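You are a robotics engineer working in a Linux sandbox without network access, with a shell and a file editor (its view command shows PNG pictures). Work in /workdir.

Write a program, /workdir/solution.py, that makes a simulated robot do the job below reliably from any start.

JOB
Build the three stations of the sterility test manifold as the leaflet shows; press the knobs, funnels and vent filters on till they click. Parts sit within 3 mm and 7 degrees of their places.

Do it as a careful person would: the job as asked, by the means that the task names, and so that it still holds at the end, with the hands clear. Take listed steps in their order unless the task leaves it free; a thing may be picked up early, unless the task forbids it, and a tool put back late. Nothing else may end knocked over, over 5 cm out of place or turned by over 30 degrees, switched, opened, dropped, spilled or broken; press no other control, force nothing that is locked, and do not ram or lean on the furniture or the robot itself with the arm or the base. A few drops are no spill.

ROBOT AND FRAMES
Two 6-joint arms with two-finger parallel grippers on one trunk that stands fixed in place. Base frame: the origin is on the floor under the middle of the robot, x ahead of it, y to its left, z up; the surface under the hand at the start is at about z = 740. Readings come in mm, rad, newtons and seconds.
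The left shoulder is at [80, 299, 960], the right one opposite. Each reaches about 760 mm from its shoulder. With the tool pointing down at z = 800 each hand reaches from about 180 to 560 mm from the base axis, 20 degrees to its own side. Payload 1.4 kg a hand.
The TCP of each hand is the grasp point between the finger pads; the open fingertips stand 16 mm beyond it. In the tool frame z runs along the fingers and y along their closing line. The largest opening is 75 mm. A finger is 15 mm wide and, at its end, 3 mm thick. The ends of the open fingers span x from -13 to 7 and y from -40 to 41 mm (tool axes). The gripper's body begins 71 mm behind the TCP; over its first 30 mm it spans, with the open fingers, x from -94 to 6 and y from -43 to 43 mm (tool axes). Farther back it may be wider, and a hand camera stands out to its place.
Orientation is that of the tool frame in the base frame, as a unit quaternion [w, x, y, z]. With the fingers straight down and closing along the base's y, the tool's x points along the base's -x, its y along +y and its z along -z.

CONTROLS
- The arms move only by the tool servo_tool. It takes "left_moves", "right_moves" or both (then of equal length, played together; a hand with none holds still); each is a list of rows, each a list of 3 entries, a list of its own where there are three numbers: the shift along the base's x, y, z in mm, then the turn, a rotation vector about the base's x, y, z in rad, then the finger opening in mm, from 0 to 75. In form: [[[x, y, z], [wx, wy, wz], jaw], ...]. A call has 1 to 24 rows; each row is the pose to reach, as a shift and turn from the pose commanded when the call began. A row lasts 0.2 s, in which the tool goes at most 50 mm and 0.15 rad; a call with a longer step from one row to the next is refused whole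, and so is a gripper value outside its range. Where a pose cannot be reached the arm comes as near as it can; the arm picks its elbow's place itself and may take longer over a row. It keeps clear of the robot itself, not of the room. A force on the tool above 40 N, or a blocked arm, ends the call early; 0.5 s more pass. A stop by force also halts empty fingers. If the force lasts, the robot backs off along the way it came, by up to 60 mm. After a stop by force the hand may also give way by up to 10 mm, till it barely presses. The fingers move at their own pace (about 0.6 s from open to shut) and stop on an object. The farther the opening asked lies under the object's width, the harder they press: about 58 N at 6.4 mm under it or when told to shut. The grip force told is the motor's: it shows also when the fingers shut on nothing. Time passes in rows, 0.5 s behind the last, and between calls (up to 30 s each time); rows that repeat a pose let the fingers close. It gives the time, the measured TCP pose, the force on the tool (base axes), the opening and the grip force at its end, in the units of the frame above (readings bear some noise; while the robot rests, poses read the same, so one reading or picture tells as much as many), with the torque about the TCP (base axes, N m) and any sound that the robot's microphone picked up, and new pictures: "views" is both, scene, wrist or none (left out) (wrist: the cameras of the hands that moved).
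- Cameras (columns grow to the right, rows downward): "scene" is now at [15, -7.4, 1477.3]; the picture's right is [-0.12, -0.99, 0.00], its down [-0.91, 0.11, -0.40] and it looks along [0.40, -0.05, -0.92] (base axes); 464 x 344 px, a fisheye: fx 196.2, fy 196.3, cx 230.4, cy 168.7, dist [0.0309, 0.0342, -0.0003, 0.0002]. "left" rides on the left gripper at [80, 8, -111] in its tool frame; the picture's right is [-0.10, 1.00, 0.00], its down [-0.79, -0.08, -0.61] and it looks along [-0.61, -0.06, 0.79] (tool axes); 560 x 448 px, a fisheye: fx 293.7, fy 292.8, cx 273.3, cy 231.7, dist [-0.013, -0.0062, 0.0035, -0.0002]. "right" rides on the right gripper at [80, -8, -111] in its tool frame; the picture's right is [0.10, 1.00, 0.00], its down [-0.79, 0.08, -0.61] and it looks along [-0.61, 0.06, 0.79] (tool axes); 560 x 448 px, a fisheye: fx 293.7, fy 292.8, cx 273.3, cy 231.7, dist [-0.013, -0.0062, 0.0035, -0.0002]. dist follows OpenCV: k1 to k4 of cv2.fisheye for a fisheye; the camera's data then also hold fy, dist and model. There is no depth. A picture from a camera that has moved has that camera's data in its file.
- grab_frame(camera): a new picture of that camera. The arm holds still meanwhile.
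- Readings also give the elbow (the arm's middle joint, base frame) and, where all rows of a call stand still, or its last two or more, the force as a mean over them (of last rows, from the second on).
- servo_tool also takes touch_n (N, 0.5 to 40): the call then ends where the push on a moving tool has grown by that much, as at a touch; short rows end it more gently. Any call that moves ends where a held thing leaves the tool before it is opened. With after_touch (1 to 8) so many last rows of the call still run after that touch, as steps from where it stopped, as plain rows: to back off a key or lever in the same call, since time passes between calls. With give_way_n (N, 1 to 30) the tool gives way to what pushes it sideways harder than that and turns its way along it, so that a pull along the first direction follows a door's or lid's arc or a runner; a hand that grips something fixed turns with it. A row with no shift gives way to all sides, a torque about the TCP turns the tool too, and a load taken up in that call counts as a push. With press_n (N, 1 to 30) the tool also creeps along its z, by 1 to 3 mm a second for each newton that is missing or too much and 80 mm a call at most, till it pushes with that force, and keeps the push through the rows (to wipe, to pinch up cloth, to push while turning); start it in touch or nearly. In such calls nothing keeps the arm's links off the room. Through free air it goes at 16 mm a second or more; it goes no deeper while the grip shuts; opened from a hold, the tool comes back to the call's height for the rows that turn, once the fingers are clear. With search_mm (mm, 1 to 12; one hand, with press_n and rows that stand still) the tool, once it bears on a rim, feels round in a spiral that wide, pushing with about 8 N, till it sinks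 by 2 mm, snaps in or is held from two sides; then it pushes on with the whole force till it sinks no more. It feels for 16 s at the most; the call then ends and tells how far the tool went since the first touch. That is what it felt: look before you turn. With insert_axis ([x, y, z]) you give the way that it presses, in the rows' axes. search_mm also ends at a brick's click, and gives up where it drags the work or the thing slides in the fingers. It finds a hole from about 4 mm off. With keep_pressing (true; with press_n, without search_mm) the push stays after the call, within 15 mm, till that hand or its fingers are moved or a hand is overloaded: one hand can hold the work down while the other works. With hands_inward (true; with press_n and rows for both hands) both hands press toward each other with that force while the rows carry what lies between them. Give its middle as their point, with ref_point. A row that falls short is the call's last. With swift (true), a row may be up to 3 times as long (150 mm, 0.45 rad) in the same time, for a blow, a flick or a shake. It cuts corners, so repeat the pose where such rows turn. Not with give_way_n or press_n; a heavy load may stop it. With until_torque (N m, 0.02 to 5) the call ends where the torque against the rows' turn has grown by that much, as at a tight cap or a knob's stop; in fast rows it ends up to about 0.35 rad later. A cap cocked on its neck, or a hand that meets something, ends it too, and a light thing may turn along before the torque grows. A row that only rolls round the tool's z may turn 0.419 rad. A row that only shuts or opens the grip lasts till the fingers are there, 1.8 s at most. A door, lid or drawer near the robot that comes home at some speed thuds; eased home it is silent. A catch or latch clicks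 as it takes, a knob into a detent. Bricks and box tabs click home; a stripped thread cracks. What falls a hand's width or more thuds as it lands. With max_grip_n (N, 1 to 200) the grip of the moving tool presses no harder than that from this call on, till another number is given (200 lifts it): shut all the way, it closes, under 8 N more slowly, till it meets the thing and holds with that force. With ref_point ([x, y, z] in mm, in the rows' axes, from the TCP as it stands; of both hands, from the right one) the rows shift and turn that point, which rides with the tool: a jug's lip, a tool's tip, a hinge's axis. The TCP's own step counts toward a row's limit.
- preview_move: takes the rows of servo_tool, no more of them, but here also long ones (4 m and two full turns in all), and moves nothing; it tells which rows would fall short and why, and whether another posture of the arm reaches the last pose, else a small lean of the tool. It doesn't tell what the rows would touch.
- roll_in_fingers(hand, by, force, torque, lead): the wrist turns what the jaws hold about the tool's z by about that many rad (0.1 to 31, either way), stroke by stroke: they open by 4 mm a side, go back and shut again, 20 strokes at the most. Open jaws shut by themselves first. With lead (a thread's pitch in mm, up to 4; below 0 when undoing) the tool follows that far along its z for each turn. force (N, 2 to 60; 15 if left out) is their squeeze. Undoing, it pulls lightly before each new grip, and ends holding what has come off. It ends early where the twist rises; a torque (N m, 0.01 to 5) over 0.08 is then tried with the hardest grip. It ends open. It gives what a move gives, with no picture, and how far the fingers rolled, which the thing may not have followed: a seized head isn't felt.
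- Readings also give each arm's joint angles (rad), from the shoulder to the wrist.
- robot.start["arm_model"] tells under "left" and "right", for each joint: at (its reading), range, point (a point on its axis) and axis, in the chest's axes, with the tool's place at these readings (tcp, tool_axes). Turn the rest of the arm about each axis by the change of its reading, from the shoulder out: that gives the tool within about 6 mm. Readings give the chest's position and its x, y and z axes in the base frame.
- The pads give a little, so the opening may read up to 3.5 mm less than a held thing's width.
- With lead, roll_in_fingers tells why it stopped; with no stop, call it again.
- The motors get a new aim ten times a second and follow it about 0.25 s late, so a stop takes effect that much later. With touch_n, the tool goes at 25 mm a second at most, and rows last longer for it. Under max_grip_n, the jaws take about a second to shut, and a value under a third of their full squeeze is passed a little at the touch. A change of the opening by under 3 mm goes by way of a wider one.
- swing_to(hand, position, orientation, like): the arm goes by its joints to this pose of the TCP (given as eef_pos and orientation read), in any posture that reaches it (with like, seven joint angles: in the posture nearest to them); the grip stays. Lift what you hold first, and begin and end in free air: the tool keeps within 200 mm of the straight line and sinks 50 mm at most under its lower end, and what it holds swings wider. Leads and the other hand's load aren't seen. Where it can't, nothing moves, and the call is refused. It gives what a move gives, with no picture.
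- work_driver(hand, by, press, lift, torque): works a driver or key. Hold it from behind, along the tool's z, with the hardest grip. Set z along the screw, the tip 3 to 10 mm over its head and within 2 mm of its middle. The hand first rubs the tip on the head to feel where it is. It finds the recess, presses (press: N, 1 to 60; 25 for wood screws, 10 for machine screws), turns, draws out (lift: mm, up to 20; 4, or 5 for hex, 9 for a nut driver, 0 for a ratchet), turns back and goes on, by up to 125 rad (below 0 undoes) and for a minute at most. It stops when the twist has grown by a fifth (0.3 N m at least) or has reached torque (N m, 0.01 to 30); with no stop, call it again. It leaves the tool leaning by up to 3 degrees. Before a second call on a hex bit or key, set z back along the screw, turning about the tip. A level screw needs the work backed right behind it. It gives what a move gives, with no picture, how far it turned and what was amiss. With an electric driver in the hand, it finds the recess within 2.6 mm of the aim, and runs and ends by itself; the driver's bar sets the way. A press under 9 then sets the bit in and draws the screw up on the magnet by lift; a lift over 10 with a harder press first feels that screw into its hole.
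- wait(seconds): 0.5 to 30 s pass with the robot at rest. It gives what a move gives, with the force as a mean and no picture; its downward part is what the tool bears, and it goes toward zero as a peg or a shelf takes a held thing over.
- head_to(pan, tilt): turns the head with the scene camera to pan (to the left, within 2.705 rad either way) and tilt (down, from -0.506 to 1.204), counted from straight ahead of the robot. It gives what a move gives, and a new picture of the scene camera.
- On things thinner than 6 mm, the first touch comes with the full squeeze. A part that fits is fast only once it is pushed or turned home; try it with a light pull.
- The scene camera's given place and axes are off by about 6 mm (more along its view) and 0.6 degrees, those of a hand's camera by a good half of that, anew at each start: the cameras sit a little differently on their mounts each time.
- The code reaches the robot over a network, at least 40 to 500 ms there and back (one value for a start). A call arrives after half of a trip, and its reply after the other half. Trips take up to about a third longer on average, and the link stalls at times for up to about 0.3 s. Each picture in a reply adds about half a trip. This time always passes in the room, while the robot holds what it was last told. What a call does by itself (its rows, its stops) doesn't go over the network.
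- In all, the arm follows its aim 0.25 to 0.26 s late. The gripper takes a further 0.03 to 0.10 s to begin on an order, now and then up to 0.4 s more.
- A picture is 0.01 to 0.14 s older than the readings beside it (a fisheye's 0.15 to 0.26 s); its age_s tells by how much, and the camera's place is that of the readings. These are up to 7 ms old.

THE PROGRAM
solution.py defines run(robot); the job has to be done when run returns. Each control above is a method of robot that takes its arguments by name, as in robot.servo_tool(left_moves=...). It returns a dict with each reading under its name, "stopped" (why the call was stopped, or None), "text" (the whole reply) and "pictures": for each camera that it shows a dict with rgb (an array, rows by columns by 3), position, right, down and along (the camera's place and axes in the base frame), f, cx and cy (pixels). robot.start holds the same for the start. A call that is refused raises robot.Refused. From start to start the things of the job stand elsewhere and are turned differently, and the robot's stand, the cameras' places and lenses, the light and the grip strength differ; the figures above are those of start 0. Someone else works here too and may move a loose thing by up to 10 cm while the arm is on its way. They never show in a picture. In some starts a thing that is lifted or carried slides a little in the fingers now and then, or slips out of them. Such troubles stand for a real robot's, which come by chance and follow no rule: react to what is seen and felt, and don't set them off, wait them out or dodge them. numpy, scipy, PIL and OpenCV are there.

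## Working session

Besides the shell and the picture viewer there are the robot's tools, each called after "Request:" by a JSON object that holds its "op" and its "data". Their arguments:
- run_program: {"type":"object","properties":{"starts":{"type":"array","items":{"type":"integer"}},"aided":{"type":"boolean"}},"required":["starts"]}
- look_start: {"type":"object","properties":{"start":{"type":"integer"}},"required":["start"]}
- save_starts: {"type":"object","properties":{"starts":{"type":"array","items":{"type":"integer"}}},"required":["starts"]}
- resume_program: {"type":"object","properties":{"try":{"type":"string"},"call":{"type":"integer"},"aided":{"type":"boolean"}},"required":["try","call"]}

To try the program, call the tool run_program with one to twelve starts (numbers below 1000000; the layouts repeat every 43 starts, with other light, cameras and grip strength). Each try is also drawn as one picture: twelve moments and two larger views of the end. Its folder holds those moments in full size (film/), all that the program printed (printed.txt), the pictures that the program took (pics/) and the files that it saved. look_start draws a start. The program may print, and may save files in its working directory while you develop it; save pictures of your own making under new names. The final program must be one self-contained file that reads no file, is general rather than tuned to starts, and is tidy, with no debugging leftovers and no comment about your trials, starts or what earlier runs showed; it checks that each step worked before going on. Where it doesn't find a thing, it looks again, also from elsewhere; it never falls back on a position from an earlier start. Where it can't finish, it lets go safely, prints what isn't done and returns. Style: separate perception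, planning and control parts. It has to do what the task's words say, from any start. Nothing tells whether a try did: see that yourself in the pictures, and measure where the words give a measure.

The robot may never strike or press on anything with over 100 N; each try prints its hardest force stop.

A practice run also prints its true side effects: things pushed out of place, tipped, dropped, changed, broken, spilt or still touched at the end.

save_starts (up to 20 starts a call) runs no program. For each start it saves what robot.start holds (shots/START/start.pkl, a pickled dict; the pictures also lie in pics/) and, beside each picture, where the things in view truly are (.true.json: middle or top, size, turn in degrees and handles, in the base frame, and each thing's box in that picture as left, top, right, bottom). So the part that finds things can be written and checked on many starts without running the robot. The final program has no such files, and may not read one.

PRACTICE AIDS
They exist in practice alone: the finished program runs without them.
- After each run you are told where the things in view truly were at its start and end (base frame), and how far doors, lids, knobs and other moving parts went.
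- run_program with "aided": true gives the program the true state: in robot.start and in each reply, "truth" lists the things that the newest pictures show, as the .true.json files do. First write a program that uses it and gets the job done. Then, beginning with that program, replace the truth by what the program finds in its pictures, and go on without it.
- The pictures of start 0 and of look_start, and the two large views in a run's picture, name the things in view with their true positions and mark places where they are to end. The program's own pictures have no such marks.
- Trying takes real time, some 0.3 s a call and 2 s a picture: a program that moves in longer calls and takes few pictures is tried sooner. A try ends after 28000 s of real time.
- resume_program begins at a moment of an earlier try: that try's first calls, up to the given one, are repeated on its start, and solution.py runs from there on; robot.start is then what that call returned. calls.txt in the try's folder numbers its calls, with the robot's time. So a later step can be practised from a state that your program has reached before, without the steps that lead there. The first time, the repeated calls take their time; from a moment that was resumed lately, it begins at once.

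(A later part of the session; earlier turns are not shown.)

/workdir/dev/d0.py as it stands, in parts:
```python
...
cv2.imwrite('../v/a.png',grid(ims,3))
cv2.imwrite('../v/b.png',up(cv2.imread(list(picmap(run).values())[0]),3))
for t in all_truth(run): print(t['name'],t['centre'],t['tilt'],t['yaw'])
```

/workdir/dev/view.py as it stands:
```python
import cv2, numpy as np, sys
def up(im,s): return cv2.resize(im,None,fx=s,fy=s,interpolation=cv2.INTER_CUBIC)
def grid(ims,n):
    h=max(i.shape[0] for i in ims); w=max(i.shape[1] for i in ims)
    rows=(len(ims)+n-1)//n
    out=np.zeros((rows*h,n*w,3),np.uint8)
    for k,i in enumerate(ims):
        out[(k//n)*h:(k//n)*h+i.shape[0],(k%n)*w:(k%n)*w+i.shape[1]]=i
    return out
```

Request:
{"op": "run_program", "data": {"starts": [30,31,32,33,34,35,36]}}

```text
start 30: the program ran to its end; ended at 831 s after 542 calls; force stops 0; side effects: none; picture: runs/028_start30/film.png
truly, at the start (base frame, mm): filter manifold middle [423.0, -43.0, 766.0], turned -100.0 degrees; filter base middle [277.0, 61.0, 758.0], turned 13.0 degrees; membrane disc middle [282.0, 147.0, 752.0], turned -85.0 degrees; funnel lid middle [420.0, -308.0, 758.0], turned 82.0 degrees; filter base middle [517.0, 219.0, 765.0], turned 171.0 degrees; membrane disc middle [359.0, 207.0, 753.0], turned -43.0 degrees; funnel lid middle [564.0, -458.0, 752.0], turned -84.0 degrees; filter base middle [239.0, 264.0, 758.0], turned -171.0 degrees; membrane disc middle [582.0, 322.0, 747.0], turned -128.0 degrees; funnel lid middle [343.0, -543.0, 752.0], turned -173.0 degrees; valve knob middle [301.0, -93.0, 755.0], turned 150.0 degrees; filter funnel middle [259.0, -499.0, 774.0], turned -50.0 degrees; vent filter middle [245.0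, -174.0, 752.0], turned -85.0 degrees; valve knob middle [554.0, 105.0, 755.0], turned 51.0 degrees; filter funnel middle [530.0, -252.0, 780.0], turned -30.0 degrees; vent filter middle [332.0, -282.0, 758.0], turned 157.0 degrees
truly, at the end (base frame, mm): filter manifold middle [423.0, -43.0, 766.0], turned -100.0 degrees; filter base middle [418.0, -129.0, 791.0], turned -18.0 degrees; funnel lid middle [433.0, -45.0, 875.0], turned 113.0 degrees; filter base middle [446.0, 39.0, 791.0], turned 155.0 degrees; funnel lid middle [446.0, 39.0, 875.0], turned -27.0 degrees; filter base middle [433.0, -45.0, 791.0], turned -140.0 degrees; funnel lid middle [418.0, -128.0, 875.0], turned -101.0 degrees; valve knob middle [361.0, -119.0, 787.0], turned 167.0 degrees; filter funnel middle [418.0, -129.0, 835.0], turned 28.0 degrees; vent filter middle [446.0, 39.0, 891.0], turned -38.0 degrees; valve knob middle [375.0, -35.0, 787.0], turned 18.0 degrees; filter funnel middle [433.0, -45.0, 835.0], turned 1.0 degrees; vent filter middle [433.0, -45.0, 891.0], turned 158.0 degrees; valve knob middle [389.0, 49.0, 787.0], turned 33.0 degrees; filter funnel middle [446.0, 39.0, 835.0], turned -174.0 degrees; vent filter middle [418.0, -128.0, 891.0], turned -45.0 degrees

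start 31: the program ran to its end; ended at 1127 s after 621 calls; force stops 0; side effects: none; picture: runs/028_start31/film.png
truly, at the start (base frame, mm): filter manifold middle [471.0, 55.0, 766.0], turned -94.0 degrees; filter base middle [302.0, 326.0, 758.0], turned -81.0 degrees; membrane disc middle [658.0, 401.0, 747.0], turned -103.0 degrees; funnel lid middle [313.0, -288.0, 755.0], turned -38.0 degrees; filter base middle [355.0, 419.0, 764.0], turned -164.0 degrees; membrane disc middle [608.0, 185.0, 747.0], turned 74.0 degrees; funnel lid middle [538.0, -370.0, 756.0], turned -134.0 degrees; filter base middle [562.0, 537.0, 758.0], turned -117.0 degrees; membrane disc middle [338.0, 160.0, 747.0], turned 177.0 degrees; funnel lid middle [641.0, -223.0, 752.0], turned 23.0 degrees; valve knob middle [309.0, 95.0, 755.0], turned 5.0 degrees; filter funnel middle [300.0, -168.0, 774.0], turned -155.0 degrees; vent filter middle [420.0, -124.0, 758.0], turned -36.0 degrees; valve knob middle [320.0, 534.0, 755.0], turned 38.0 degrees; filter funnel middle [509.0, -254.0, 780.0], turned -146.0 degrees; vent filter middle [308.0, -365.0, 752.0], turned -146.0 degrees
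truly, at the end (base frame, mm): filter manifold middle [470.0, 55.0, 766.0], turned -94.0 degrees; filter base middle [480.0, 54.0, 791.0], turned -113.0 degrees; funnel lid middle [487.0, 140.0, 875.0], turned 28.0 degrees; filter base middle [487.0, 139.0, 791.0], turned 164.0 degrees; funnel lid middle [474.0, -31.0, 875.0], turned -54.0 degrees; filter base middle [474.0, -30.0, 791.0], turned 172.0 degrees; funnel lid middle [481.0, 55.0, 875.0], turned 55.0 degrees; valve knob middle [423.0, 59.0, 787.0], turned 120.0 degrees; filter funnel middle [487.0, 139.0, 835.0], turned -109.0 degrees; vent filter middle [474.0, -31.0, 891.0], turned -52.0 degrees; valve knob middle [429.0, 144.0, 787.0], turned -35.0 degrees; filter funnel middle [474.0, -30.0, 835.0], turned -122.0 degrees; vent filter middle [487.0, 140.0, 891.0], turned -144.0 degrees; valve knob middle [416.0, -26.0, 787.0], turned -59.0 degrees; filter funnel middle [480.0, 54.0, 835.0], turned -169.0 degrees; filter base board middle [460.0, 330.0, 753.0], turned -90.0 degrees
things have moved round the valve knob

start 32: the program ran to its end; ended at 874 s after 559 calls; force stops 0; side effects: none; picture: runs/028_start32/film.png
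truly, at the start (base frame, mm): filter manifold middle [365.0, 108.0, 766.0], turned -102.0 degrees; filter base middle [515.0, 445.0, 758.0], turned -88.0 degrees; membrane disc middle [512.0, 347.0, 747.0], turned -168.0 degrees; funnel lid middle [245.0, -315.0, 756.0], turned -70.0 degrees; filter base middle [357.0, 579.0, 758.0], turned -78.0 degrees; membrane disc middle [364.0, 411.0, 753.0], turned 9.0 degrees; funnel lid middle [351.0, -227.0, 758.0], turned -70.0 degrees; filter base middle [376.0, 313.0, 764.0], turned 57.0 degrees; membrane disc middle [226.0, 345.0, 751.0], turned -65.0 degrees; funnel lid middle [518.0, -382.0, 752.0], turned -46.0 degrees; valve knob middle [458.0, 571.0, 755.0], turned -17.0 degrees; filter funnel middle [435.0, -239.0, 780.0], turned 168.0 degrees; vent filter middle [337.0, -362.0, 752.0], turned 90.0 degrees; valve knob middle [236.0, 287.0, 761.0], turned -160.0 degrees; filter funnel middle [528.0, -249.0, 774.0], turned -13.0 degrees; vent filter middle [501.0, 114.0, 752.0], turned -23.0 degrees
truly, at the end (base frame, mm): filter manifold middle [365.0, 108.0, 766.0], turned -102.0 degrees; filter base middle [357.0, 22.0, 791.0], turned -129.0 degrees; funnel lid middle [392.0, 188.0, 875.0], turned 73.0 degrees; filter base middle [392.0, 189.0, 791.0], turned -140.0 degrees; funnel lid middle [356.0, 22.0, 875.0], turned -38.0 degrees; filter base middle [375.0, 106.0, 791.0], turned 9.0 degrees; funnel lid middle [375.0, 106.0, 875.0], turned -22.0 degrees; valve knob middle [300.0, 35.0, 787.0], turned -105.0 degrees; filter funnel middle [357.0, 22.0, 835.0], turned -153.0 degrees; vent filter middle [356.0, 22.0, 891.0], turned -174.0 degrees; valve knob middle [336.0, 201.0, 787.0], turned 144.0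 degrees; filter funnel middle [375.0, 106.0, 835.0], turned 34.0 degrees; vent filter middle [392.0, 188.0, 891.0], turned 30.0 degrees; valve knob middle [318.0, 118.0, 787.0], turned -107.0 degrees; filter funnel middle [392.0, 189.0, 835.0], turned -107.0 degrees; vent filter middle [375.0, 106.0, 891.0], turned -54.0 degrees
the left arm stopped: out of reach
the left arm stopped: out of reach
things have moved round the funnel lid

start 33: the program ran to its end; ended at 1081 s after 551 calls; force stops 0; side effects: none; picture: runs/028_start33/film.png
truly, at the start (base frame, mm): filter manifold middle [426.0, -55.0, 766.0], turned -89.0 degrees; filter base middle [445.0, 369.0, 758.0], turned -108.0 degrees; membrane disc middle [276.0, 328.0, 751.0], turned -91.0 degrees; funnel lid middle [244.0, -332.0, 752.0], turned 109.0 degrees; filter base middle [400.0, 167.0, 764.0], turned 100.0 degrees; membrane disc middle [248.0, 175.0, 747.0], turned -44.0 degrees; funnel lid middle [429.0, -406.0, 758.0], turned 24.0 degrees; filter base middle [633.0, 275.0, 758.0], turned -8.0 degrees; membrane disc middle [319.0, 183.0, 753.0], turned -140.0 degrees; funnel lid middle [342.0, -534.0, 752.0], turned -64.0 degrees; valve knob middle [370.0, 251.0, 761.0], turned -65.0 degrees; filter funnel middle [524.0, -244.0, 780.0], turned -159.0 degrees; vent filter middle [413.0, -334.0, 758.0], turned -47.0 degrees; valve knob middle [322.0, -49.0, 755.0], turned 62.0 degrees; filter funnel middle [286.0, -165.0, 774.0], turned -160.0 degrees; vent filter middle [528.0, -526.0, 752.0], turned -72.0 degrees
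truly, at the end (base frame, mm): filter manifold middle [426.0, -55.0, 766.0], turned -89.0 degrees; filter base middle [436.0, -55.0, 791.0], turned -158.0 degrees; membrane disc middle [436.0, -55.0, 811.0], turned 141.0 degrees; funnel lid middle [434.0, 30.0, 875.0], turned -140.0 degrees; filter base middle [435.0, 30.0, 791.0], turned 84.0 degrees; membrane disc middle [438.0, -140.0, 811.0], turned -106.0 degrees; funnel lid middle [437.0, -140.0, 875.0], turned 64.0 degrees; filter base middle [438.0, -140.0, 791.0], turned -57.0 degrees; membrane disc middle [435.0, 31.0, 811.0], turned -125.0 degrees; funnel lid middle [437.0, -55.0, 875.0], turned 0.0 degrees; valve knob middle [377.0, 29.0, 787.0], turned -113.0 degrees; filter funnel middle [438.0, -140.0, 835.0], turned -143.0 degrees; vent filter middle [437.0, -140.0, 891.0], turned -22.0 degrees; filter funnel middle [436.0, -55.0, 835.0], turned -64.0 degrees; vent filter middle [437.0, -55.0, 891.0], turned 0.0 degrees; valve knob middle [378.0, -56.0, 787.0], turned 45.0 degrees
things have moved round the filter funnel

start 34: the program ran to its end; ended at 1070 s after 563 calls; force stops 0; side effects: none; picture: runs/028_start34/film.png
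truly, at the start (base frame, mm): filter manifold middle [460.0, 75.0, 766.0], turned -167.0 degrees; filter base middle [617.0, 433.0, 765.0], turned 116.0 degrees; membrane disc middle [492.0, 370.0, 753.0], turned 87.0 degrees; funnel lid middle [586.0, -86.0, 752.0], turned -157.0 degrees; filter base middle [503.0, 277.0, 764.0], turned -138.0 degrees; membrane disc middle [738.0, 343.0, 747.0], turned -7.0 degrees; funnel lid middle [520.0, -197.0, 758.0], turned -10.0 degrees; filter base middle [423.0, 430.0, 764.0], turned 81.0 degrees; membrane disc middle [379.0, 274.0, 752.0], turned -139.0 degrees; funnel lid middle [361.0, -74.0, 752.0], turned 89.0 degrees; valve knob middle [652.0, 184.0, 755.0], turned 136.0 degrees; filter funnel middle [650.0, -397.0, 774.0], turned 112.0 degrees; vent filter middle [448.0, -449.0, 752.0], turned 49.0 degrees; valve knob middle [338.0, 354.0, 755.0], turned 86.0 degrees; filter funnel middle [625.0, -191.0, 780.0], turned -162.0 degrees; vent filter middle [646.0, 77.0, 752.0], turned -157.0 degrees
truly, at the end (base frame, mm): filter manifold middle [460.0, 75.0, 766.0], turned -167.0 degrees; filter base middle [545.0, 84.0, 791.0], turned 69.0 degrees; funnel lid middle [545.0, 84.0, 875.0], turned 172.0 degrees; funnel lid middle [379.0, 47.0, 875.0], turned 30.0 degrees; filter base middle [462.0, 65.0, 791.0], turned 64.0 degrees; funnel lid middle [463.0, 65.0, 875.0], turned 104.0 degrees; valve knob middle [532.0, 141.0, 787.0], turned 128.0 degrees; filter funnel middle [545.0, 84.0, 835.0], turned 160.0 degrees; vent filter middle [379.0, 47.0, 891.0], turned 122.0 degrees; filter funnel middle [462.0, 65.0, 835.0], turned -130.0 degrees; vent filter middle [545.0, 84.0, 891.0], turned -126.0 degrees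; valve knob middle [449.0, 122.0, 787.0], turned 45.0 degrees; filter funnel middle [379.0, 47.0, 835.0], turned -117.0 degrees; vent filter middle [463.0, 65.0, 891.0], turned -137.0 degrees; filter base board middle [510.0, 330.0, 753.0], turned -90.0 degrees
things have moved round the filter funnel

start 35: the program ran to its end; ended at 996 s after 572 calls; force stops 0; side effects: none; picture: runs/028_start35/film.png
truly, at the start (base frame, mm): filter manifold middle [514.0, 52.0, 766.0], turned -108.0 degrees; filter base middle [316.0, 253.0, 758.0], turned 43.0 degrees; membrane disc middle [683.0, 290.0, 747.0], turned -109.0 degrees; funnel lid middle [458.0, -218.0, 758.0], turned -41.0 degrees; filter base middle [517.0, 461.0, 758.0], turned 143.0 degrees; membrane disc middle [718.0, 431.0, 747.0], turned -33.0 degrees; funnel lid middle [309.0, -175.0, 752.0], turned 93.0 degrees; filter base middle [422.0, 442.0, 764.0], turned -177.0 degrees; membrane disc middle [296.0, 349.0, 747.0], turned -22.0 degrees; funnel lid middle [551.0, -429.0, 752.0], turned -165.0 degrees; valve knob middle [333.0, 121.0, 755.0], turned 149.0 degrees; filter funnel middle [641.0, -331.0, 774.0], turned -39.0 degrees; vent filter middle [295.0, -55.0, 752.0], turned -111.0 degrees; valve knob middle [392.0, 372.0, 761.0], turned -18.0 degrees; filter funnel middle [310.0, -373.0, 774.0], turned -131.0 degrees; vent filter middle [361.0, -39.0, 752.0], turned 114.0 degrees
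truly, at the end (base frame, mm): filter manifold middle [514.0, 52.0, 766.0], turned -108.0 degrees; filter base middle [498.0, -32.0, 791.0], turned 43.0 degrees; funnel lid middle [498.0, -32.0, 875.0], turned -24.0 degrees; filter base middle [524.0, 49.0, 791.0], turned 128.0 degrees; funnel lid middle [548.0, 130.0, 875.0], turned 139.0 degrees; filter base middle [549.0, 130.0, 791.0], turned 143.0 degrees; funnel lid middle [524.0, 49.0, 875.0], turned -117.0 degrees; valve knob middle [468.0, 66.0, 787.0], turned 149.0 degrees; filter funnel middle [524.0, 49.0, 835.0], turned 2.0 degrees; vent filter middle [524.0, 49.0, 891.0], turned -71.0 degrees; valve knob middle [442.0, -15.0, 787.0], turned -81.0 degrees; filter funnel middle [549.0, 130.0, 835.0], turned -117.0 degrees; vent filter middle [548.0, 130.0, 891.0], turned 152.0 degrees; valve knob middle [494.0, 147.0, 787.0], turned -82.0 degrees; filter funnel middle [498.0, -32.0, 835.0], turned -21.0 degrees; vent filter middle [498.0, -32.0, 891.0], turned -137.0 degrees
things have moved round the filter funnel

start 36: the program ran to its end; ended at 852 s after 600 calls; force stops 0; side effects: none; picture: runs/028_start36/film.png
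truly, at the start (base frame, mm): filter manifold middle [490.0, 15.0, 766.0], turned -169.0 degrees; filter base middle [531.0, 512.0, 758.0], turned 117.0 degrees; membrane disc middle [409.0, 504.0, 747.0], turned 50.0 degrees; funnel lid middle [586.0, -313.0, 758.0], turned -85.0 degrees; filter base middle [525.0, 342.0, 764.0], turned -66.0 degrees; membrane disc middle [640.0, 201.0, 750.0], turned 123.0 degrees; funnel lid middle [367.0, -436.0, 752.0], turned -66.0 degrees; filter base middle [736.0, 365.0, 758.0], turned -45.0 degrees; membrane disc middle [654.0, 440.0, 749.0], turned -9.0 degrees; funnel lid middle [691.0, -237.0, 752.0], turned 12.0 degrees; valve knob middle [340.0, 198.0, 755.0], turned -141.0 degrees; filter funnel middle [564.0, -176.0, 780.0], turned -14.0 degrees; vent filter middle [435.0, 163.0, 752.0], turned 130.0 degrees; valve knob middle [444.0, 283.0, 761.0], turned 71.0 degrees; filter funnel middle [683.0, -319.0, 774.0], turned 76.0 degrees; vent filter middle [467.0, -313.0, 758.0], turned 148.0 degrees
truly, at the end (base frame, mm): filter manifold middle [490.0, 15.0, 766.0], turned -169.0 degrees; filter base middle [492.0, 6.0, 791.0], turned 57.0 degrees; funnel lid middle [408.0, -9.0, 875.0], turned -37.0 degrees; filter base middle [408.0, -10.0, 791.0], turned -114.0 degrees; funnel lid middle [493.0, 5.0, 875.0], turned -18.0 degrees; filter base middle [576.0, 22.0, 791.0], turned -86.0 degrees; funnel lid middle [576.0, 21.0, 875.0], turned 37.0 degrees; valve knob middle [481.0, 63.0, 787.0], turned -149.0 degrees; filter funnel middle [492.0, 6.0, 835.0], turned 9.0 degrees; vent filter middle [493.0, 5.0, 891.0], turned 122.0 degrees; valve knob middle [565.0, 78.0, 787.0], turned 7.0 degrees; filter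 funnel middle [576.0, 22.0, 835.0], turned 115.0 degrees; vent filter middle [576.0, 21.0, 891.0], turned -172.0 degrees; valve knob middle [398.0, 47.0, 787.0], turned -61.0 degrees; filter funnel middle [408.0, -10.0, 835.0], turned -109.0 degrees; vent filter middle [408.0, -9.0, 891.0], turned 53.0 degrees
```

View /workdir/runs/028_start32/film.png

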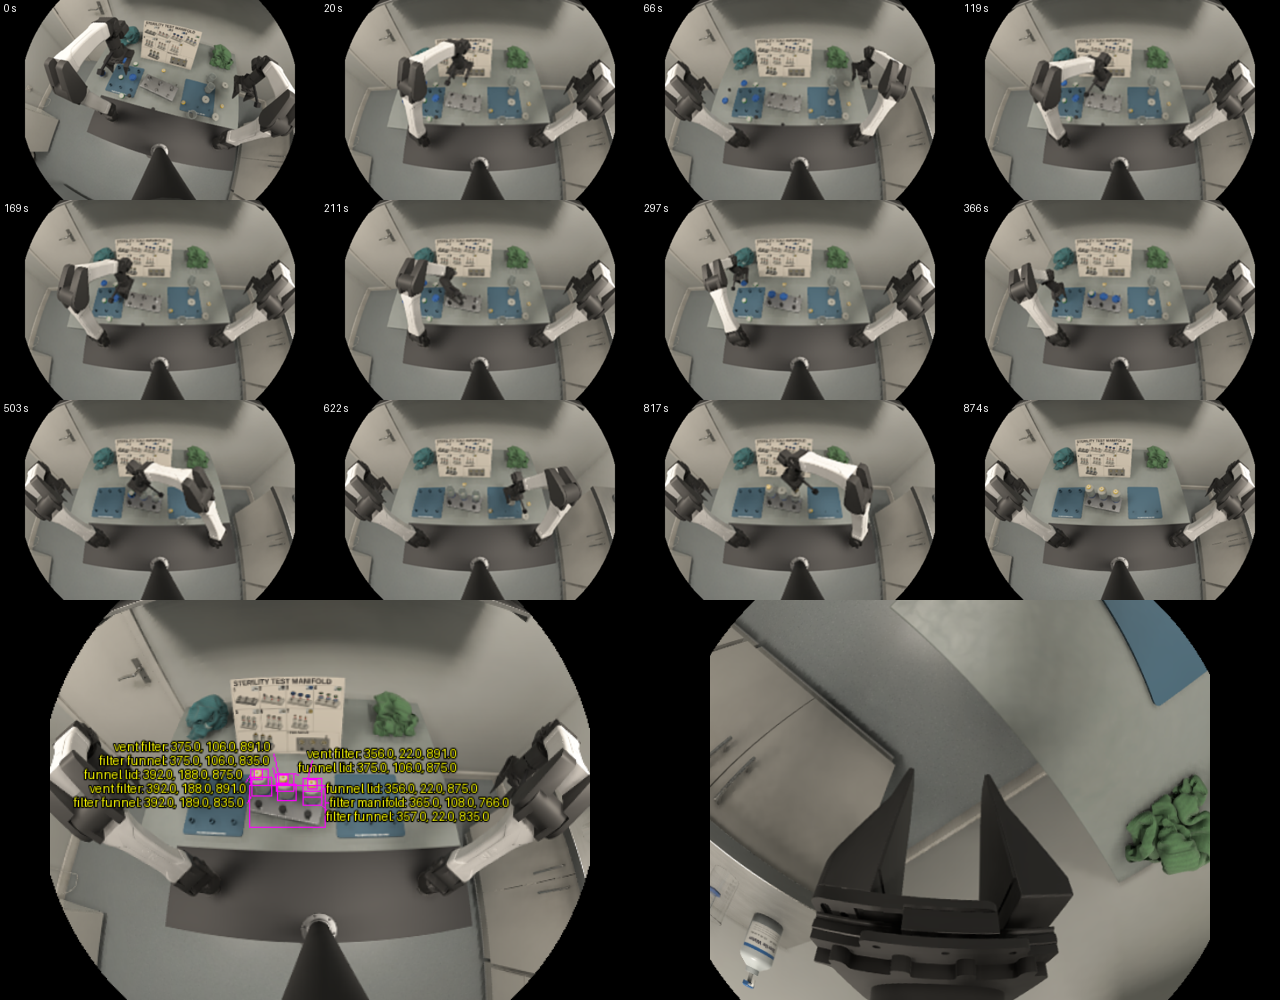

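```bash
cd /workdir/runs/028_start32; ls . film; ls pics | wc -l; grep -v "servo_tool$\|grab_frame$" calls.txt | head
```

```text
.:
calls.txt
film
film.png
pics
printed.txt
solution.py

film:
00_0s.png
01_20s.png
02_66s.png
03_119s.png
04_169s.png
05_211s.png
06_297s.png
07_366s.png
08_503s.png
09_622s.png
10_817s.png
11_874s.png
262
3 7.3 s head_to
342 535.6 s wait
355 551.8 s wait
```

```bash
cd /workdir/dev; cat > mem.py <<'EOF'
import glob,sys,cv2,numpy as np
from view import grid
ims=[]
for d in sorted(glob.glob(f'/workdir/runs/{sys.argv[1]}*')):
    best=(0,None,None)
    for f in glob.glob(d+'/pics/*t.png'):
        im=cv2.imread(f);x=cv2.GaussianBlur(im.astype(np.float32),(0,0),1)+4;few=x[::6,::6].reshape(-1,3);g=few[(few.min(1)>.75*few.max(1))&(few[:,1]>np.percentile(few[:,1],45))]
        if not len(g): continue
        b,gr,r=cv2.split(np.log(x/np.median(g,0)));blue=cv2.morphologyEx(((b-gr>.36)&(b>-1)).astype(np.uint8),cv2.MORPH_OPEN,np.ones((3,3)));green=((gr-r>.14)&(gr-b>.1)).astype(np.uint8)
        n,l,s,c=cv2.connectedComponentsWithStats(cv2.dilate(green&cv2.dilate(blue,np.ones((11,11))),np.ones((5,5))))
        if n>3:
            o=1+np.argsort(-s[1:,4])[:3]
            if s[o[2],4]>best[0]: best=(s[o[2],4],f,c[o])
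    _,f,c=best;im=cv2.imread(f);r=int(np.ptp(c,axis=0).max()/2+50)
    im=cv2.resize(cv2.getRectSubPix(im,(2*r,2*r),tuple(map(float,(c.max(0)+c.min(0))/2))),(260,260))[::-1,::-1].copy()
    ims.append(cv2.putText(im,d.split('_')[-1]+' '+f.split('/')[-1][:3],(4,16),0,.5,(0,255,255),1,cv2.LINE_AA))
cv2.imwrite('../v/a.png',grid(ims,4))
EOF
python3 mem.py 028; ls -ld --time-style=+%H:%M ../runs/02[5-8]*/film.png ../runs/02[5-8]*/solution.py | awk '{print $6,$7}'
```

```text
00:00 ../runs/025_start107/film.png
08:54 ../runs/025_start107/solution.py
00:00 ../runs/025_start189/film.png
08:54 ../runs/025_start189/solution.py
00:00 ../runs/025_start65/film.png
08:54 ../runs/025_start65/solution.py
00:00 ../runs/026_start65/film.png
10:06 ../runs/026_start65/solution.py
00:00 ../runs/027_start44/film.png
10:26 ../runs/027_start44/solution.py
00:00 ../runs/028_start30/film.png
11:19 ../runs/028_start30/solution.py
00:00 ../runs/028_start31/film.png
11:18 ../runs/028_start31/solution.py
00:00 ../runs/028_start32/film.png
11:19 ../runs/028_start32/solution.py
00:00 ../runs/028_start33/film.png
11:18 ../runs/028_start33/solution.py
00:00 ../runs/028_start34/film.png
11:18 ../runs/028_start34/solution.py
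00:00 ../runs/028_start35/film.png
11:19 ../runs/028_start35/solution.py
00:00 ../runs/028_start36/film.png
11:18 ../runs/028_start36/solution.py
```

View /workdir/v/a.png

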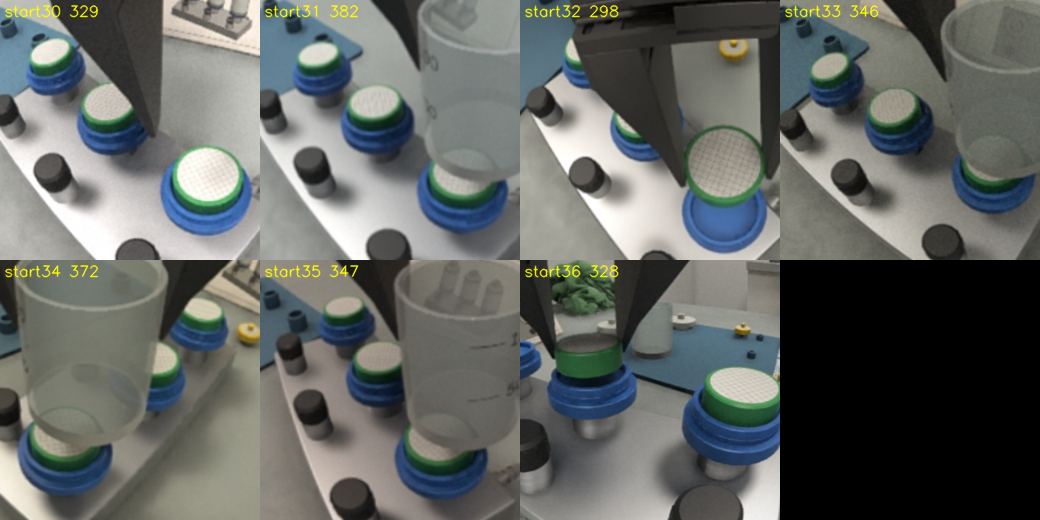

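```bash
cd /workdir/dev; sed -n 335,360p ../runs/028_start32/calls.txt | tr '\n' ';'; cat > pv.py <<'EOF'
import glob,sys,cv2,os,numpy as np
from view import grid
ims=[]
for a in sys.argv[1:]:
    run,ns=a.split(':');fs={int(os.path.basename(f)[:-4].split('_')[0]):f for f in glob.glob(f'/workdir/runs/{run}/pics/*.png')}
    for n in map(int,ns.split(',')):
        k=min(fs,key=lambda k:abs(k-n));im=cv2.resize(cv2.imread(fs[k]),(400,320),interpolation=cv2.INTER_AREA)[::-1,::-1].copy()
        ims.append(cv2.putText(im,run[4:]+' '+os.path.basename(fs[k])[:-4],(4,16),0,.5,(0,255,255),1,cv2.LINE_AA))
cv2.imwrite('../v/a.png',grid(ims,3))
EOF
ls ../runs/028_start32/pics | grep png | awk -F_ '$1>305 && $1<375' | tr '\n' ' '; echo; ls ../runs/028_start36/pics | grep png | awk -F_ '$1>328 && $1<400' | tr '\n' ' '
```

```text
335 529.2 s servo_tool;336 529.2 s grab_frame;337 530.9 s servo_tool;338 532.0 s servo_tool;339 532.1 s grab_frame;340 533.5 s servo_tool;341 534.5 s servo_tool;342 535.6 s wait;343 537.0 s servo_tool;344 538.8 s servo_tool;345 540.5 s servo_tool;346 542.4 s servo_tool;347 544.2 s servo_tool;348 545.2 s servo_tool;349 545.2 s grab_frame;350 546.8 s servo_tool;351 548.2 s servo_tool;352 548.3 s grab_frame;353 549.7 s servo_tool;354 550.7 s servo_tool;355 551.8 s wait;356 556.8 s servo_tool;357 558.6 s servo_tool;358 560.4 s servo_tool;359 562.2 s servo_tool;360 564.0 s servo_tool;312_left.png 315_right.png 318_right.png 328_right.png 331_right.png 334_right.png 341_right.png 344_right.png 347_right.png 356_right.png 359_right.png 362_right.png 370_right.png 
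336_left.png 338_left.png 341_left.png 350_left.png 354_left.png 357_left.png 364_left.png 367_right.png 370_right.png 379_right.png 382_right.png 385_right.png 392_right.png 395_right.png 398_right.png 
```

```bash
cd /workdir/dev; cat > pv.py <<'EOF'
import glob,sys,cv2,os,numpy as np
from view import grid
ims=[]
for a in sys.argv[1:]:
    run,ns=a.split(':');fs=sorted([f for f in glob.glob(f'/workdir/runs/{run}/pics/*.png') if '/000_' not in f],key=lambda f:int(os.path.basename(f).split('_')[0]))
    fs=dict(zip([int(l.split()[0]) for l in open(f'/workdir/runs/{run}/calls.txt') if 'grab_frame' in l or 'head_to' in l],fs))
    for n in map(int,ns.split(',')):
        k=min(fs,key=lambda k:abs(k-n));im=cv2.resize(cv2.imread(fs[k]),(400,320),interpolation=cv2.INTER_AREA)[::-1,::-1].copy()
        ims.append(cv2.putText(im,f'{run[4:]} call {k} '+os.path.basename(fs[k])[:-4],(4,16),0,.5,(0,255,255),1,cv2.LINE_AA))
cv2.imwrite('../v/a.png',grid(ims,3))
EOF
python3 pv.py 028_start32:339,352,367 028_start36:364,379,385
```

```text
(no output)
```

View /workdir/v/a.png

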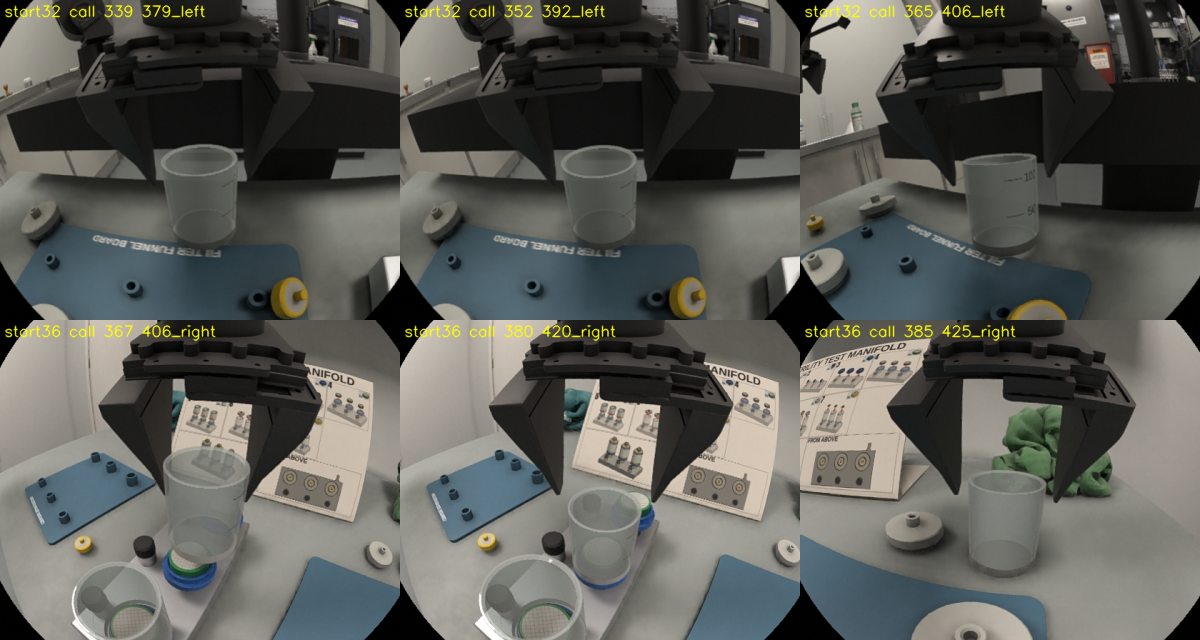

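Request:
{"op": "run_program", "data": {"starts": [37,38,39,40,41,42]}}

```text
start 37: the program ran to its end; ended at 1218 s after 647 calls; force stops 0; side effects: none; picture: runs/029_start37/film.png
truly, at the start (base frame, mm): filter manifold middle [408.0, 93.0, 766.0], turned -168.0 degrees; filter base middle [296.0, 347.0, 758.0], turned 178.0 degrees; membrane disc middle [613.0, 525.0, 747.0], turned -93.0 degrees; funnel lid middle [329.0, -323.0, 752.0], turned 8.0 degrees; filter base middle [321.0, 556.0, 758.0], turned -177.0 degrees; membrane disc middle [443.0, 230.0, 747.0], turned 127.0 degrees; funnel lid middle [397.0, -63.0, 758.0], turned 55.0 degrees; filter base middle [456.0, 430.0, 764.0], turned 44.0 degrees; membrane disc middle [465.0, 557.0, 747.0], turned 51.0 degrees; funnel lid middle [501.0, -271.0, 758.0], turned 157.0 degrees; valve knob middle [566.0, 392.0, 761.0], turned -18.0 degrees; filter funnel middle [534.0, -52.0, 779.0], turned -2.0 degrees; vent filter middle [584.0, 161.0, 752.0], turned 139.0 degrees; valve knob middle [323.0, 421.0, 755.0], turned 97.0 degrees; filter funnel middle [483.0, -150.0, 780.0], turned 101.0 degrees; vent filter middle [618.0, -382.0, 752.0], turned -63.0 degrees
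truly, at the end (base frame, mm): filter manifold middle [408.0, 93.0, 766.0], turned -168.0 degrees; filter base middle [492.0, 101.0, 791.0], turned 138.0 degrees; funnel lid middle [492.0, 102.0, 875.0], turned 0.0 degrees; filter base middle [410.0, 84.0, 791.0], turned 102.0 degrees; funnel lid middle [410.0, 83.0, 875.0], turned 63.0 degrees; filter base middle [327.0, 65.0, 791.0], turned -21.0 degrees; funnel lid middle [327.0, 65.0, 875.0], turned -154.0 degrees; valve knob middle [397.0, 140.0, 787.0], turned -66.0 degrees; filter funnel middle [492.0, 101.0, 835.0], turned -25.0 degrees; vent filter middle [327.0, 65.0, 891.0], turned 123.0 degrees; valve knob middle [314.0, 122.0, 787.0], turned 25.0 degrees; filter funnel middle [410.0, 84.0, 835.0], turned 125.0 degrees; vent filter middle [410.0, 83.0, 891.0], turned 1.0 degrees; valve knob middle [480.0, 158.0, 787.0], turned 121.0 degrees; filter funnel middle [327.0, 65.0, 835.0], turned -5.0 degrees; vent filter middle [492.0, 102.0, 891.0], turned -123.0 degrees
the fingers do not get round the valve knob
the fingers do not get round the filter funnel

start 38: the program ran to its end; ended at 824 s after 542 calls; force stops 0; side effects: none; picture: runs/029_start38/film.png
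truly, at the start (base frame, mm): filter manifold middle [386.0, 117.0, 766.0], turned -93.0 degrees; filter base middle [515.0, 529.0, 758.0], turned 1.0 degrees; membrane disc middle [296.0, 574.0, 747.0], turned 148.0 degrees; funnel lid middle [438.0, -107.0, 758.0], turned -156.0 degrees; filter base middle [400.0, 519.0, 758.0], turned -24.0 degrees; membrane disc middle [272.0, 279.0, 750.0], turned -148.0 degrees; funnel lid middle [449.0, -274.0, 758.0], turned 150.0 degrees; filter base middle [518.0, 228.0, 758.0], turned -59.0 degrees; membrane disc middle [364.0, 385.0, 753.0], turned -75.0 degrees; funnel lid middle [578.0, -318.0, 752.0], turned 85.0 degrees; valve knob middle [565.0, 392.0, 755.0], turned -105.0 degrees; filter funnel middle [319.0, -56.0, 779.0], turned -75.0 degrees; vent filter middle [243.0, 41.0, 752.0], turned 165.0 degrees; valve knob middle [292.0, 349.0, 761.0], turned -179.0 degrees; filter funnel middle [592.0, -202.0, 774.0], turned 178.0 degrees; vent filter middle [508.0, -111.0, 758.0], turned -132.0 degrees
truly, at the end (base frame, mm): filter manifold middle [386.0, 117.0, 766.0], turned -93.0 degrees; filter base middle [391.0, 32.0, 791.0], turned -71.0 degrees; funnel lid middle [400.0, 202.0, 875.0], turned -134.0 degrees; filter base middle [401.0, 201.0, 791.0], turned -64.0 degrees; funnel lid middle [391.0, 32.0, 875.0], turned -162.0 degrees; filter base middle [396.0, 117.0, 791.0], turned -83.0 degrees; funnel lid middle [396.0, 116.0, 875.0], turned 141.0 degrees; valve knob middle [333.0, 35.0, 787.0], turned -153.0 degrees; filter funnel middle [391.0, 32.0, 835.0], turned -90.0 degrees; vent filter middle [400.0, 202.0, 891.0], turned -140.0 degrees; valve knob middle [343.0, 205.0, 787.0], turned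 148.0 degrees; filter funnel middle [396.0, 117.0, 835.0], turned -133.0 degrees; vent filter middle [391.0, 32.0, 891.0], turned -99.0 degrees; valve knob middle [338.0, 120.0, 787.0], turned -40.0 degrees; filter funnel middle [401.0, 201.0, 835.0], turned -171.0 degrees; vent filter middle [396.0, 116.0, 891.0], turned 103.0 degrees

start 39: the program ran to its end; ended at 942 s after 570 calls; force stops 0; side effects: none; picture: runs/029_start39/film.png
truly, at the start (base frame, mm): filter manifold middle [361.0, -59.0, 766.0], turned 12.0 degrees; filter base middle [266.0, 192.0, 764.0], turned -63.0 degrees; membrane disc middle [395.0, 344.0, 753.0], turned 43.0 degrees; funnel lid middle [276.0, -528.0, 752.0], turned -95.0 degrees; filter base middle [480.0, 119.0, 764.0], turned 175.0 degrees; membrane disc middle [389.0, 167.0, 753.0], turned -133.0 degrees; funnel lid middle [360.0, -276.0, 758.0], turned 32.0 degrees; filter base middle [597.0, 278.0, 758.0], turned 26.0 degrees; membrane disc middle [220.0, 302.0, 750.0], turned -178.0 degrees; funnel lid middle [195.0, -317.0, 752.0], turned 167.0 degrees; valve knob middle [395.0, 407.0, 755.0], turned -133.0 degrees; filter funnel middle [445.0, -245.0, 780.0], turned -90.0 degrees; vent filter middle [452.0, -474.0, 752.0], turned 61.0 degrees; valve knob middle [195.0, 351.0, 755.0], turned -9.0 degrees; filter funnel middle [470.0, -334.0, 780.0], turned 55.0 degrees; vent filter middle [267.0, -264.0, 757.0], turned -171.0 degrees
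truly, at the end (base frame, mm): filter manifold middle [361.0, -59.0, 766.0], turned 12.0 degrees; filter base middle [442.0, -31.0, 791.0], turned -78.0 degrees; membrane disc middle [359.0, -49.0, 811.0], turned -22.0 degrees; funnel lid middle [277.0, -66.0, 875.0], turned 17.0 degrees; filter base middle [276.0, -67.0, 791.0], turned 142.0 degrees; membrane disc middle [276.0, -67.0, 811.0], turned 179.0 degrees; funnel lid middle [358.0, -49.0, 875.0], turned 72.0 degrees; filter base middle [359.0, -49.0, 791.0], turned -23.0 degrees; membrane disc middle [441.0, -31.0, 811.0], turned -75.0 degrees; funnel lid middle [442.0, -31.0, 875.0], turned -89.0 degrees; valve knob middle [288.0, -123.0, 787.0], turned 140.0 degrees; filter funnel middle [276.0, -67.0, 835.0], turned -15.0 degrees; vent filter middle [277.0, -66.0, 891.0], turned -179.0 degrees; valve knob middle [371.0, -105.0, 787.0], turned 79.0 degrees; filter funnel middle [359.0, -49.0, 835.0], turned 63.0 degrees; vent filter middle [442.0, -31.0, 891.0], turned -69.0 degrees
the left arm stopped: out of reach

start 40: the program ran to its end; ended at 1049 s after 598 calls; force stops 0; side effects: none; picture: runs/029_start40/film.png
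truly, at the start (base frame, mm): filter manifold middle [476.0, 45.0, 766.0], turned 2.0 degrees; filter base middle [578.0, 572.0, 758.0], turned -139.0 degrees; membrane disc middle [350.0, 479.0, 753.0], turned 11.0 degrees; funnel lid middle [305.0, 196.0, 752.0], turned -152.0 degrees; filter base middle [483.0, 376.0, 764.0], turned 87.0 degrees; membrane disc middle [721.0, 462.0, 747.0], turned 176.0 degrees; funnel lid middle [420.0, -275.0, 758.0], turned 180.0 degrees; filter base middle [299.0, 318.0, 758.0], turned -130.0 degrees; membrane disc middle [494.0, 265.0, 753.0], turned 30.0 degrees; funnel lid middle [603.0, -367.0, 752.0], turned -120.0 degrees; valve knob middle [554.0, 240.0, 755.0], turned -43.0 degrees; filter funnel middle [498.0, -102.0, 780.0], turned -5.0 degrees; vent filter middle [308.0, -267.0, 752.0], turned 41.0 degrees; valve knob middle [608.0, 371.0, 755.0], turned -29.0 degrees; filter funnel middle [302.0, -120.0, 774.0], turned 99.0 degrees; vent filter middle [395.0, 172.0, 752.0], turned -5.0 degrees
truly, at the end (base frame, mm): filter manifold middle [476.0, 45.0, 766.0], turned 2.0 degrees; filter base middle [561.0, 59.0, 791.0], turned 150.0 degrees; funnel lid middle [476.0, 54.0, 875.0], turned -137.0 degrees; funnel lid middle [391.0, 52.0, 875.0], turned -133.0 degrees; filter base middle [476.0, 55.0, 791.0], turned 150.0 degrees; funnel lid middle [560.0, 59.0, 875.0], turned -79.0 degrees; valve knob middle [393.0, -6.0, 787.0], turned -83.0 degrees; filter funnel middle [476.0, 55.0, 835.0], turned 4.0 degrees; vent filter middle [560.0, 59.0, 891.0], turned 80.0 degrees; filter funnel middle [391.0, 52.0, 835.0], turned 122.0 degrees; vent filter middle [476.0, 54.0, 891.0], turned 2.0 degrees; valve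 knob middle [563.0, 1.0, 787.0], turned 114.0 degrees; filter funnel middle [561.0, 59.0, 835.0], turned -148.0 degrees; vent filter middle [391.0, 52.0, 891.0], turned -3.0 degrees; filter base board middle [460.0, 380.0, 753.0], turned -90.0 degrees

start 41: the program ran to its end; ended at 1023 s after 623 calls; force stops 0; side effects: none; picture: runs/029_start41/film.png
truly, at the start (base frame, mm): filter manifold middle [520.0, 12.0, 766.0], turned -90.0 degrees; filter base middle [445.0, 516.0, 758.0], turned -16.0 degrees; membrane disc middle [638.0, 300.0, 752.0], turned -163.0 degrees; funnel lid middle [565.0, -412.0, 756.0], turned -39.0 degrees; filter base middle [759.0, 374.0, 758.0], turned -127.0 degrees; membrane disc middle [658.0, -3.0, 747.0], turned -123.0 degrees; funnel lid middle [691.0, -325.0, 752.0], turned -27.0 degrees; filter base middle [374.0, 105.0, 758.0], turned -133.0 degrees; membrane disc middle [427.0, 312.0, 753.0], turned 129.0 degrees; funnel lid middle [434.0, -480.0, 752.0], turned -19.0 degrees; valve knob middle [680.0, 421.0, 755.0], turned -17.0 degrees; filter funnel middle [473.0, -392.0, 780.0], turned -167.0 degrees; vent filter middle [565.0, -267.0, 758.0], turned 78.0 degrees; valve knob middle [351.0, 225.0, 755.0], turned -27.0 degrees; filter funnel middle [404.0, -70.0, 774.0], turned 80.0 degrees; vent filter middle [360.0, 22.0, 752.0], turned -107.0 degrees
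truly, at the end (base frame, mm): filter manifold middle [520.0, 12.0, 766.0], turned -90.0 degrees; filter base middle [531.0, 97.0, 791.0], turned -73.0 degrees; funnel lid middle [530.0, -73.0, 875.0], turned 40.0 degrees; filter base middle [530.0, 12.0, 791.0], turned -156.0 degrees; funnel lid middle [531.0, 97.0, 875.0], turned 5.0 degrees; filter base middle [530.0, -74.0, 791.0], turned -164.0 degrees; funnel lid middle [530.0, 12.0, 875.0], turned 46.0 degrees; valve knob middle [472.0, -73.0, 787.0], turned -66.0 degrees; filter funnel middle [530.0, -74.0, 835.0], turned -128.0 degrees; vent filter middle [530.0, 12.0, 891.0], turned 111.0 degrees; valve knob middle [472.0, 97.0, 787.0], turned -36.0 degrees; filter funnel middle [531.0, 97.0, 835.0], turned 79.0 degrees; vent filter middle [531.0, 97.0, 891.0], turned -100.0 degrees; valve knob middle [472.0, 12.0, 787.0], turned -131.0 degrees; filter funnel middle [530.0, 12.0, 835.0], turned -156.0 degrees; vent filter middle [530.0, -73.0, 891.0], turned 126.0 degrees
the membrane disc was not gripped
things have moved round the membrane disc

start 42: the program ran to its end; ended at 855 s after 560 calls; force stops 0; side effects: none; picture: runs/029_start42/film.png
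truly, at the start (base frame, mm): filter manifold middle [301.0, -72.0, 766.0], turned 16.0 degrees; filter base middle [583.0, 281.0, 758.0], turned -136.0 degrees; membrane disc middle [300.0, 256.0, 753.0], turned -140.0 degrees; funnel lid middle [219.0, -371.0, 756.0], turned -61.0 degrees; filter base middle [526.0, 380.0, 758.0], turned 20.0 degrees; membrane disc middle [261.0, 65.0, 747.0], turned -176.0 degrees; funnel lid middle [373.0, -245.0, 758.0], turned 92.0 degrees; filter base middle [442.0, 81.0, 757.0], turned -51.0 degrees; membrane disc middle [476.0, -14.0, 747.0], turned 95.0 degrees; funnel lid middle [538.0, -403.0, 752.0], turned -152.0 degrees; valve knob middle [197.0, 296.0, 755.0], turned 144.0 degrees; filter funnel middle [471.0, -518.0, 774.0], turned 142.0 degrees; vent filter middle [316.0, -202.0, 752.0], turned 94.0 degrees; valve knob middle [402.0, 418.0, 755.0], turned -150.0 degrees; filter funnel middle [242.0, -467.0, 777.0], turned -41.0 degrees; vent filter middle [202.0, -267.0, 752.0], turned 87.0 degrees
truly, at the end (base frame, mm): filter manifold middle [301.0, -72.0, 766.0], turned 16.0 degrees; filter base middle [380.0, -40.0, 791.0], turned -176.0 degrees; membrane disc middle [216.0, -86.0, 811.0], turned 132.0 degrees; funnel lid middle [381.0, -39.0, 875.0], turned -165.0 degrees; filter base middle [298.0, -63.0, 791.0], turned -53.0 degrees; membrane disc middle [299.0, -63.0, 811.0], turned 170.0 degrees; funnel lid middle [215.0, -85.0, 875.0], turned 140.0 degrees; filter base middle [216.0, -85.0, 791.0], turned -38.0 degrees; membrane disc middle [381.0, -40.0, 811.0], turned 102.0 degrees; funnel lid middle [297.0, -63.0, 875.0], turned -89.0 degrees; valve knob middle [232.0, -142.0, 787.0], turned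 135.0 degrees; filter funnel middle [380.0, -40.0, 835.0], turned -146.0 degrees; vent filter middle [297.0, -63.0, 891.0], turned 54.0 degrees; valve knob middle [314.0, -119.0, 787.0], turned 129.0 degrees; filter funnel middle [216.0, -85.0, 835.0], turned 64.0 degrees; vent filter middle [381.0, -39.0, 891.0], turned 7.0 degrees
```

```bash
cd /workdir/dev; sed -i "s#for d in sorted(glob.glob(f'/workdir/runs/{sys.argv\[1\]}\*')):#for d in sorted(sum((glob.glob(f'/workdir/runs/{a}*') for a in sys.argv[1:]),[])):#; s#pics/\*t.png#pics/*right.png#" mem.py; python3 mem.py 028_start32 029
```

```text
[ WARN:0@2.981] global loadsave.cpp:275 findDecoder imread_(''): can't open/read file: check file path/integrity
Traceback (most recent call last):
  File "/workdir/dev/mem.py", line 14, in <module>
    _,f,c=best;im=cv2.imread(f);r=int(np.ptp(c,axis=0).max()/2+50)
                                      ~~~~~~^^^^^^^^^^
TypeError: unsupported operand type(s) for -: 'NoneType' and 'NoneType'
```

View /workdir/v/a.png

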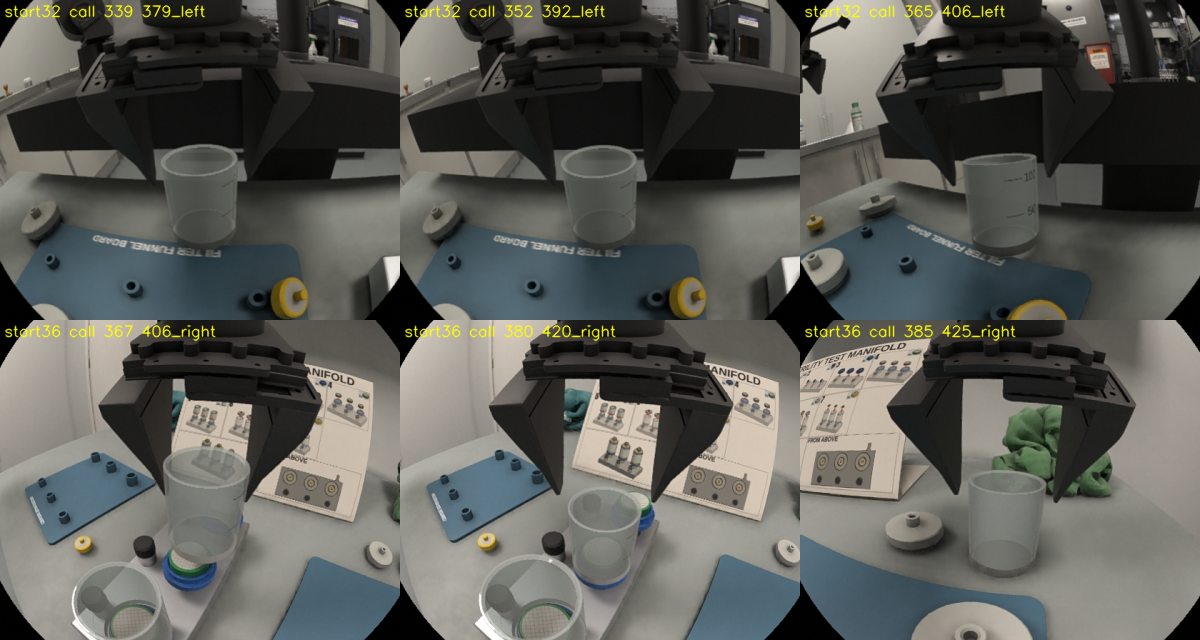

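```bash
cd /workdir/dev; sed -i "s#pics/\*right.png#pics/*t.png#; s#if s\[o\[2\],4\]>best\[0\]: best=(s\[o\[2\],4\],f,c\[o\])#m=s[o[2],4]*(4 if 'right' in f else 1);best=max(best,(m,f,c[o]),key=lambda b:b[0])#" mem.py; python3 mem.py 028_start32 029
cat > ends.py <<'EOF'
import glob,sys,cv2,numpy as np
from view import grid
ims=[]
for d in sorted(sum((glob.glob(f'/workdir/runs/{a}*') for a in sys.argv[1:]),[])):
    im=cv2.imread(sorted(glob.glob(d+'/film/*.png'))[-1]);h,w=im.shape[:2]
    im=cv2.resize(im[int(.22*h):int(.66*h),int(.2*w):int(.8*w)],(420,228),interpolation=cv2.INTER_CUBIC)
    ims.append(cv2.putText(im,d.split('_')[-1],(4,16),0,.5,(0,255,255),1,cv2.LINE_AA))
cv2.imwrite('../v/b.png',grid(ims,3))
EOF
python3 ends.py 028 029
```

```text
(no output)
```

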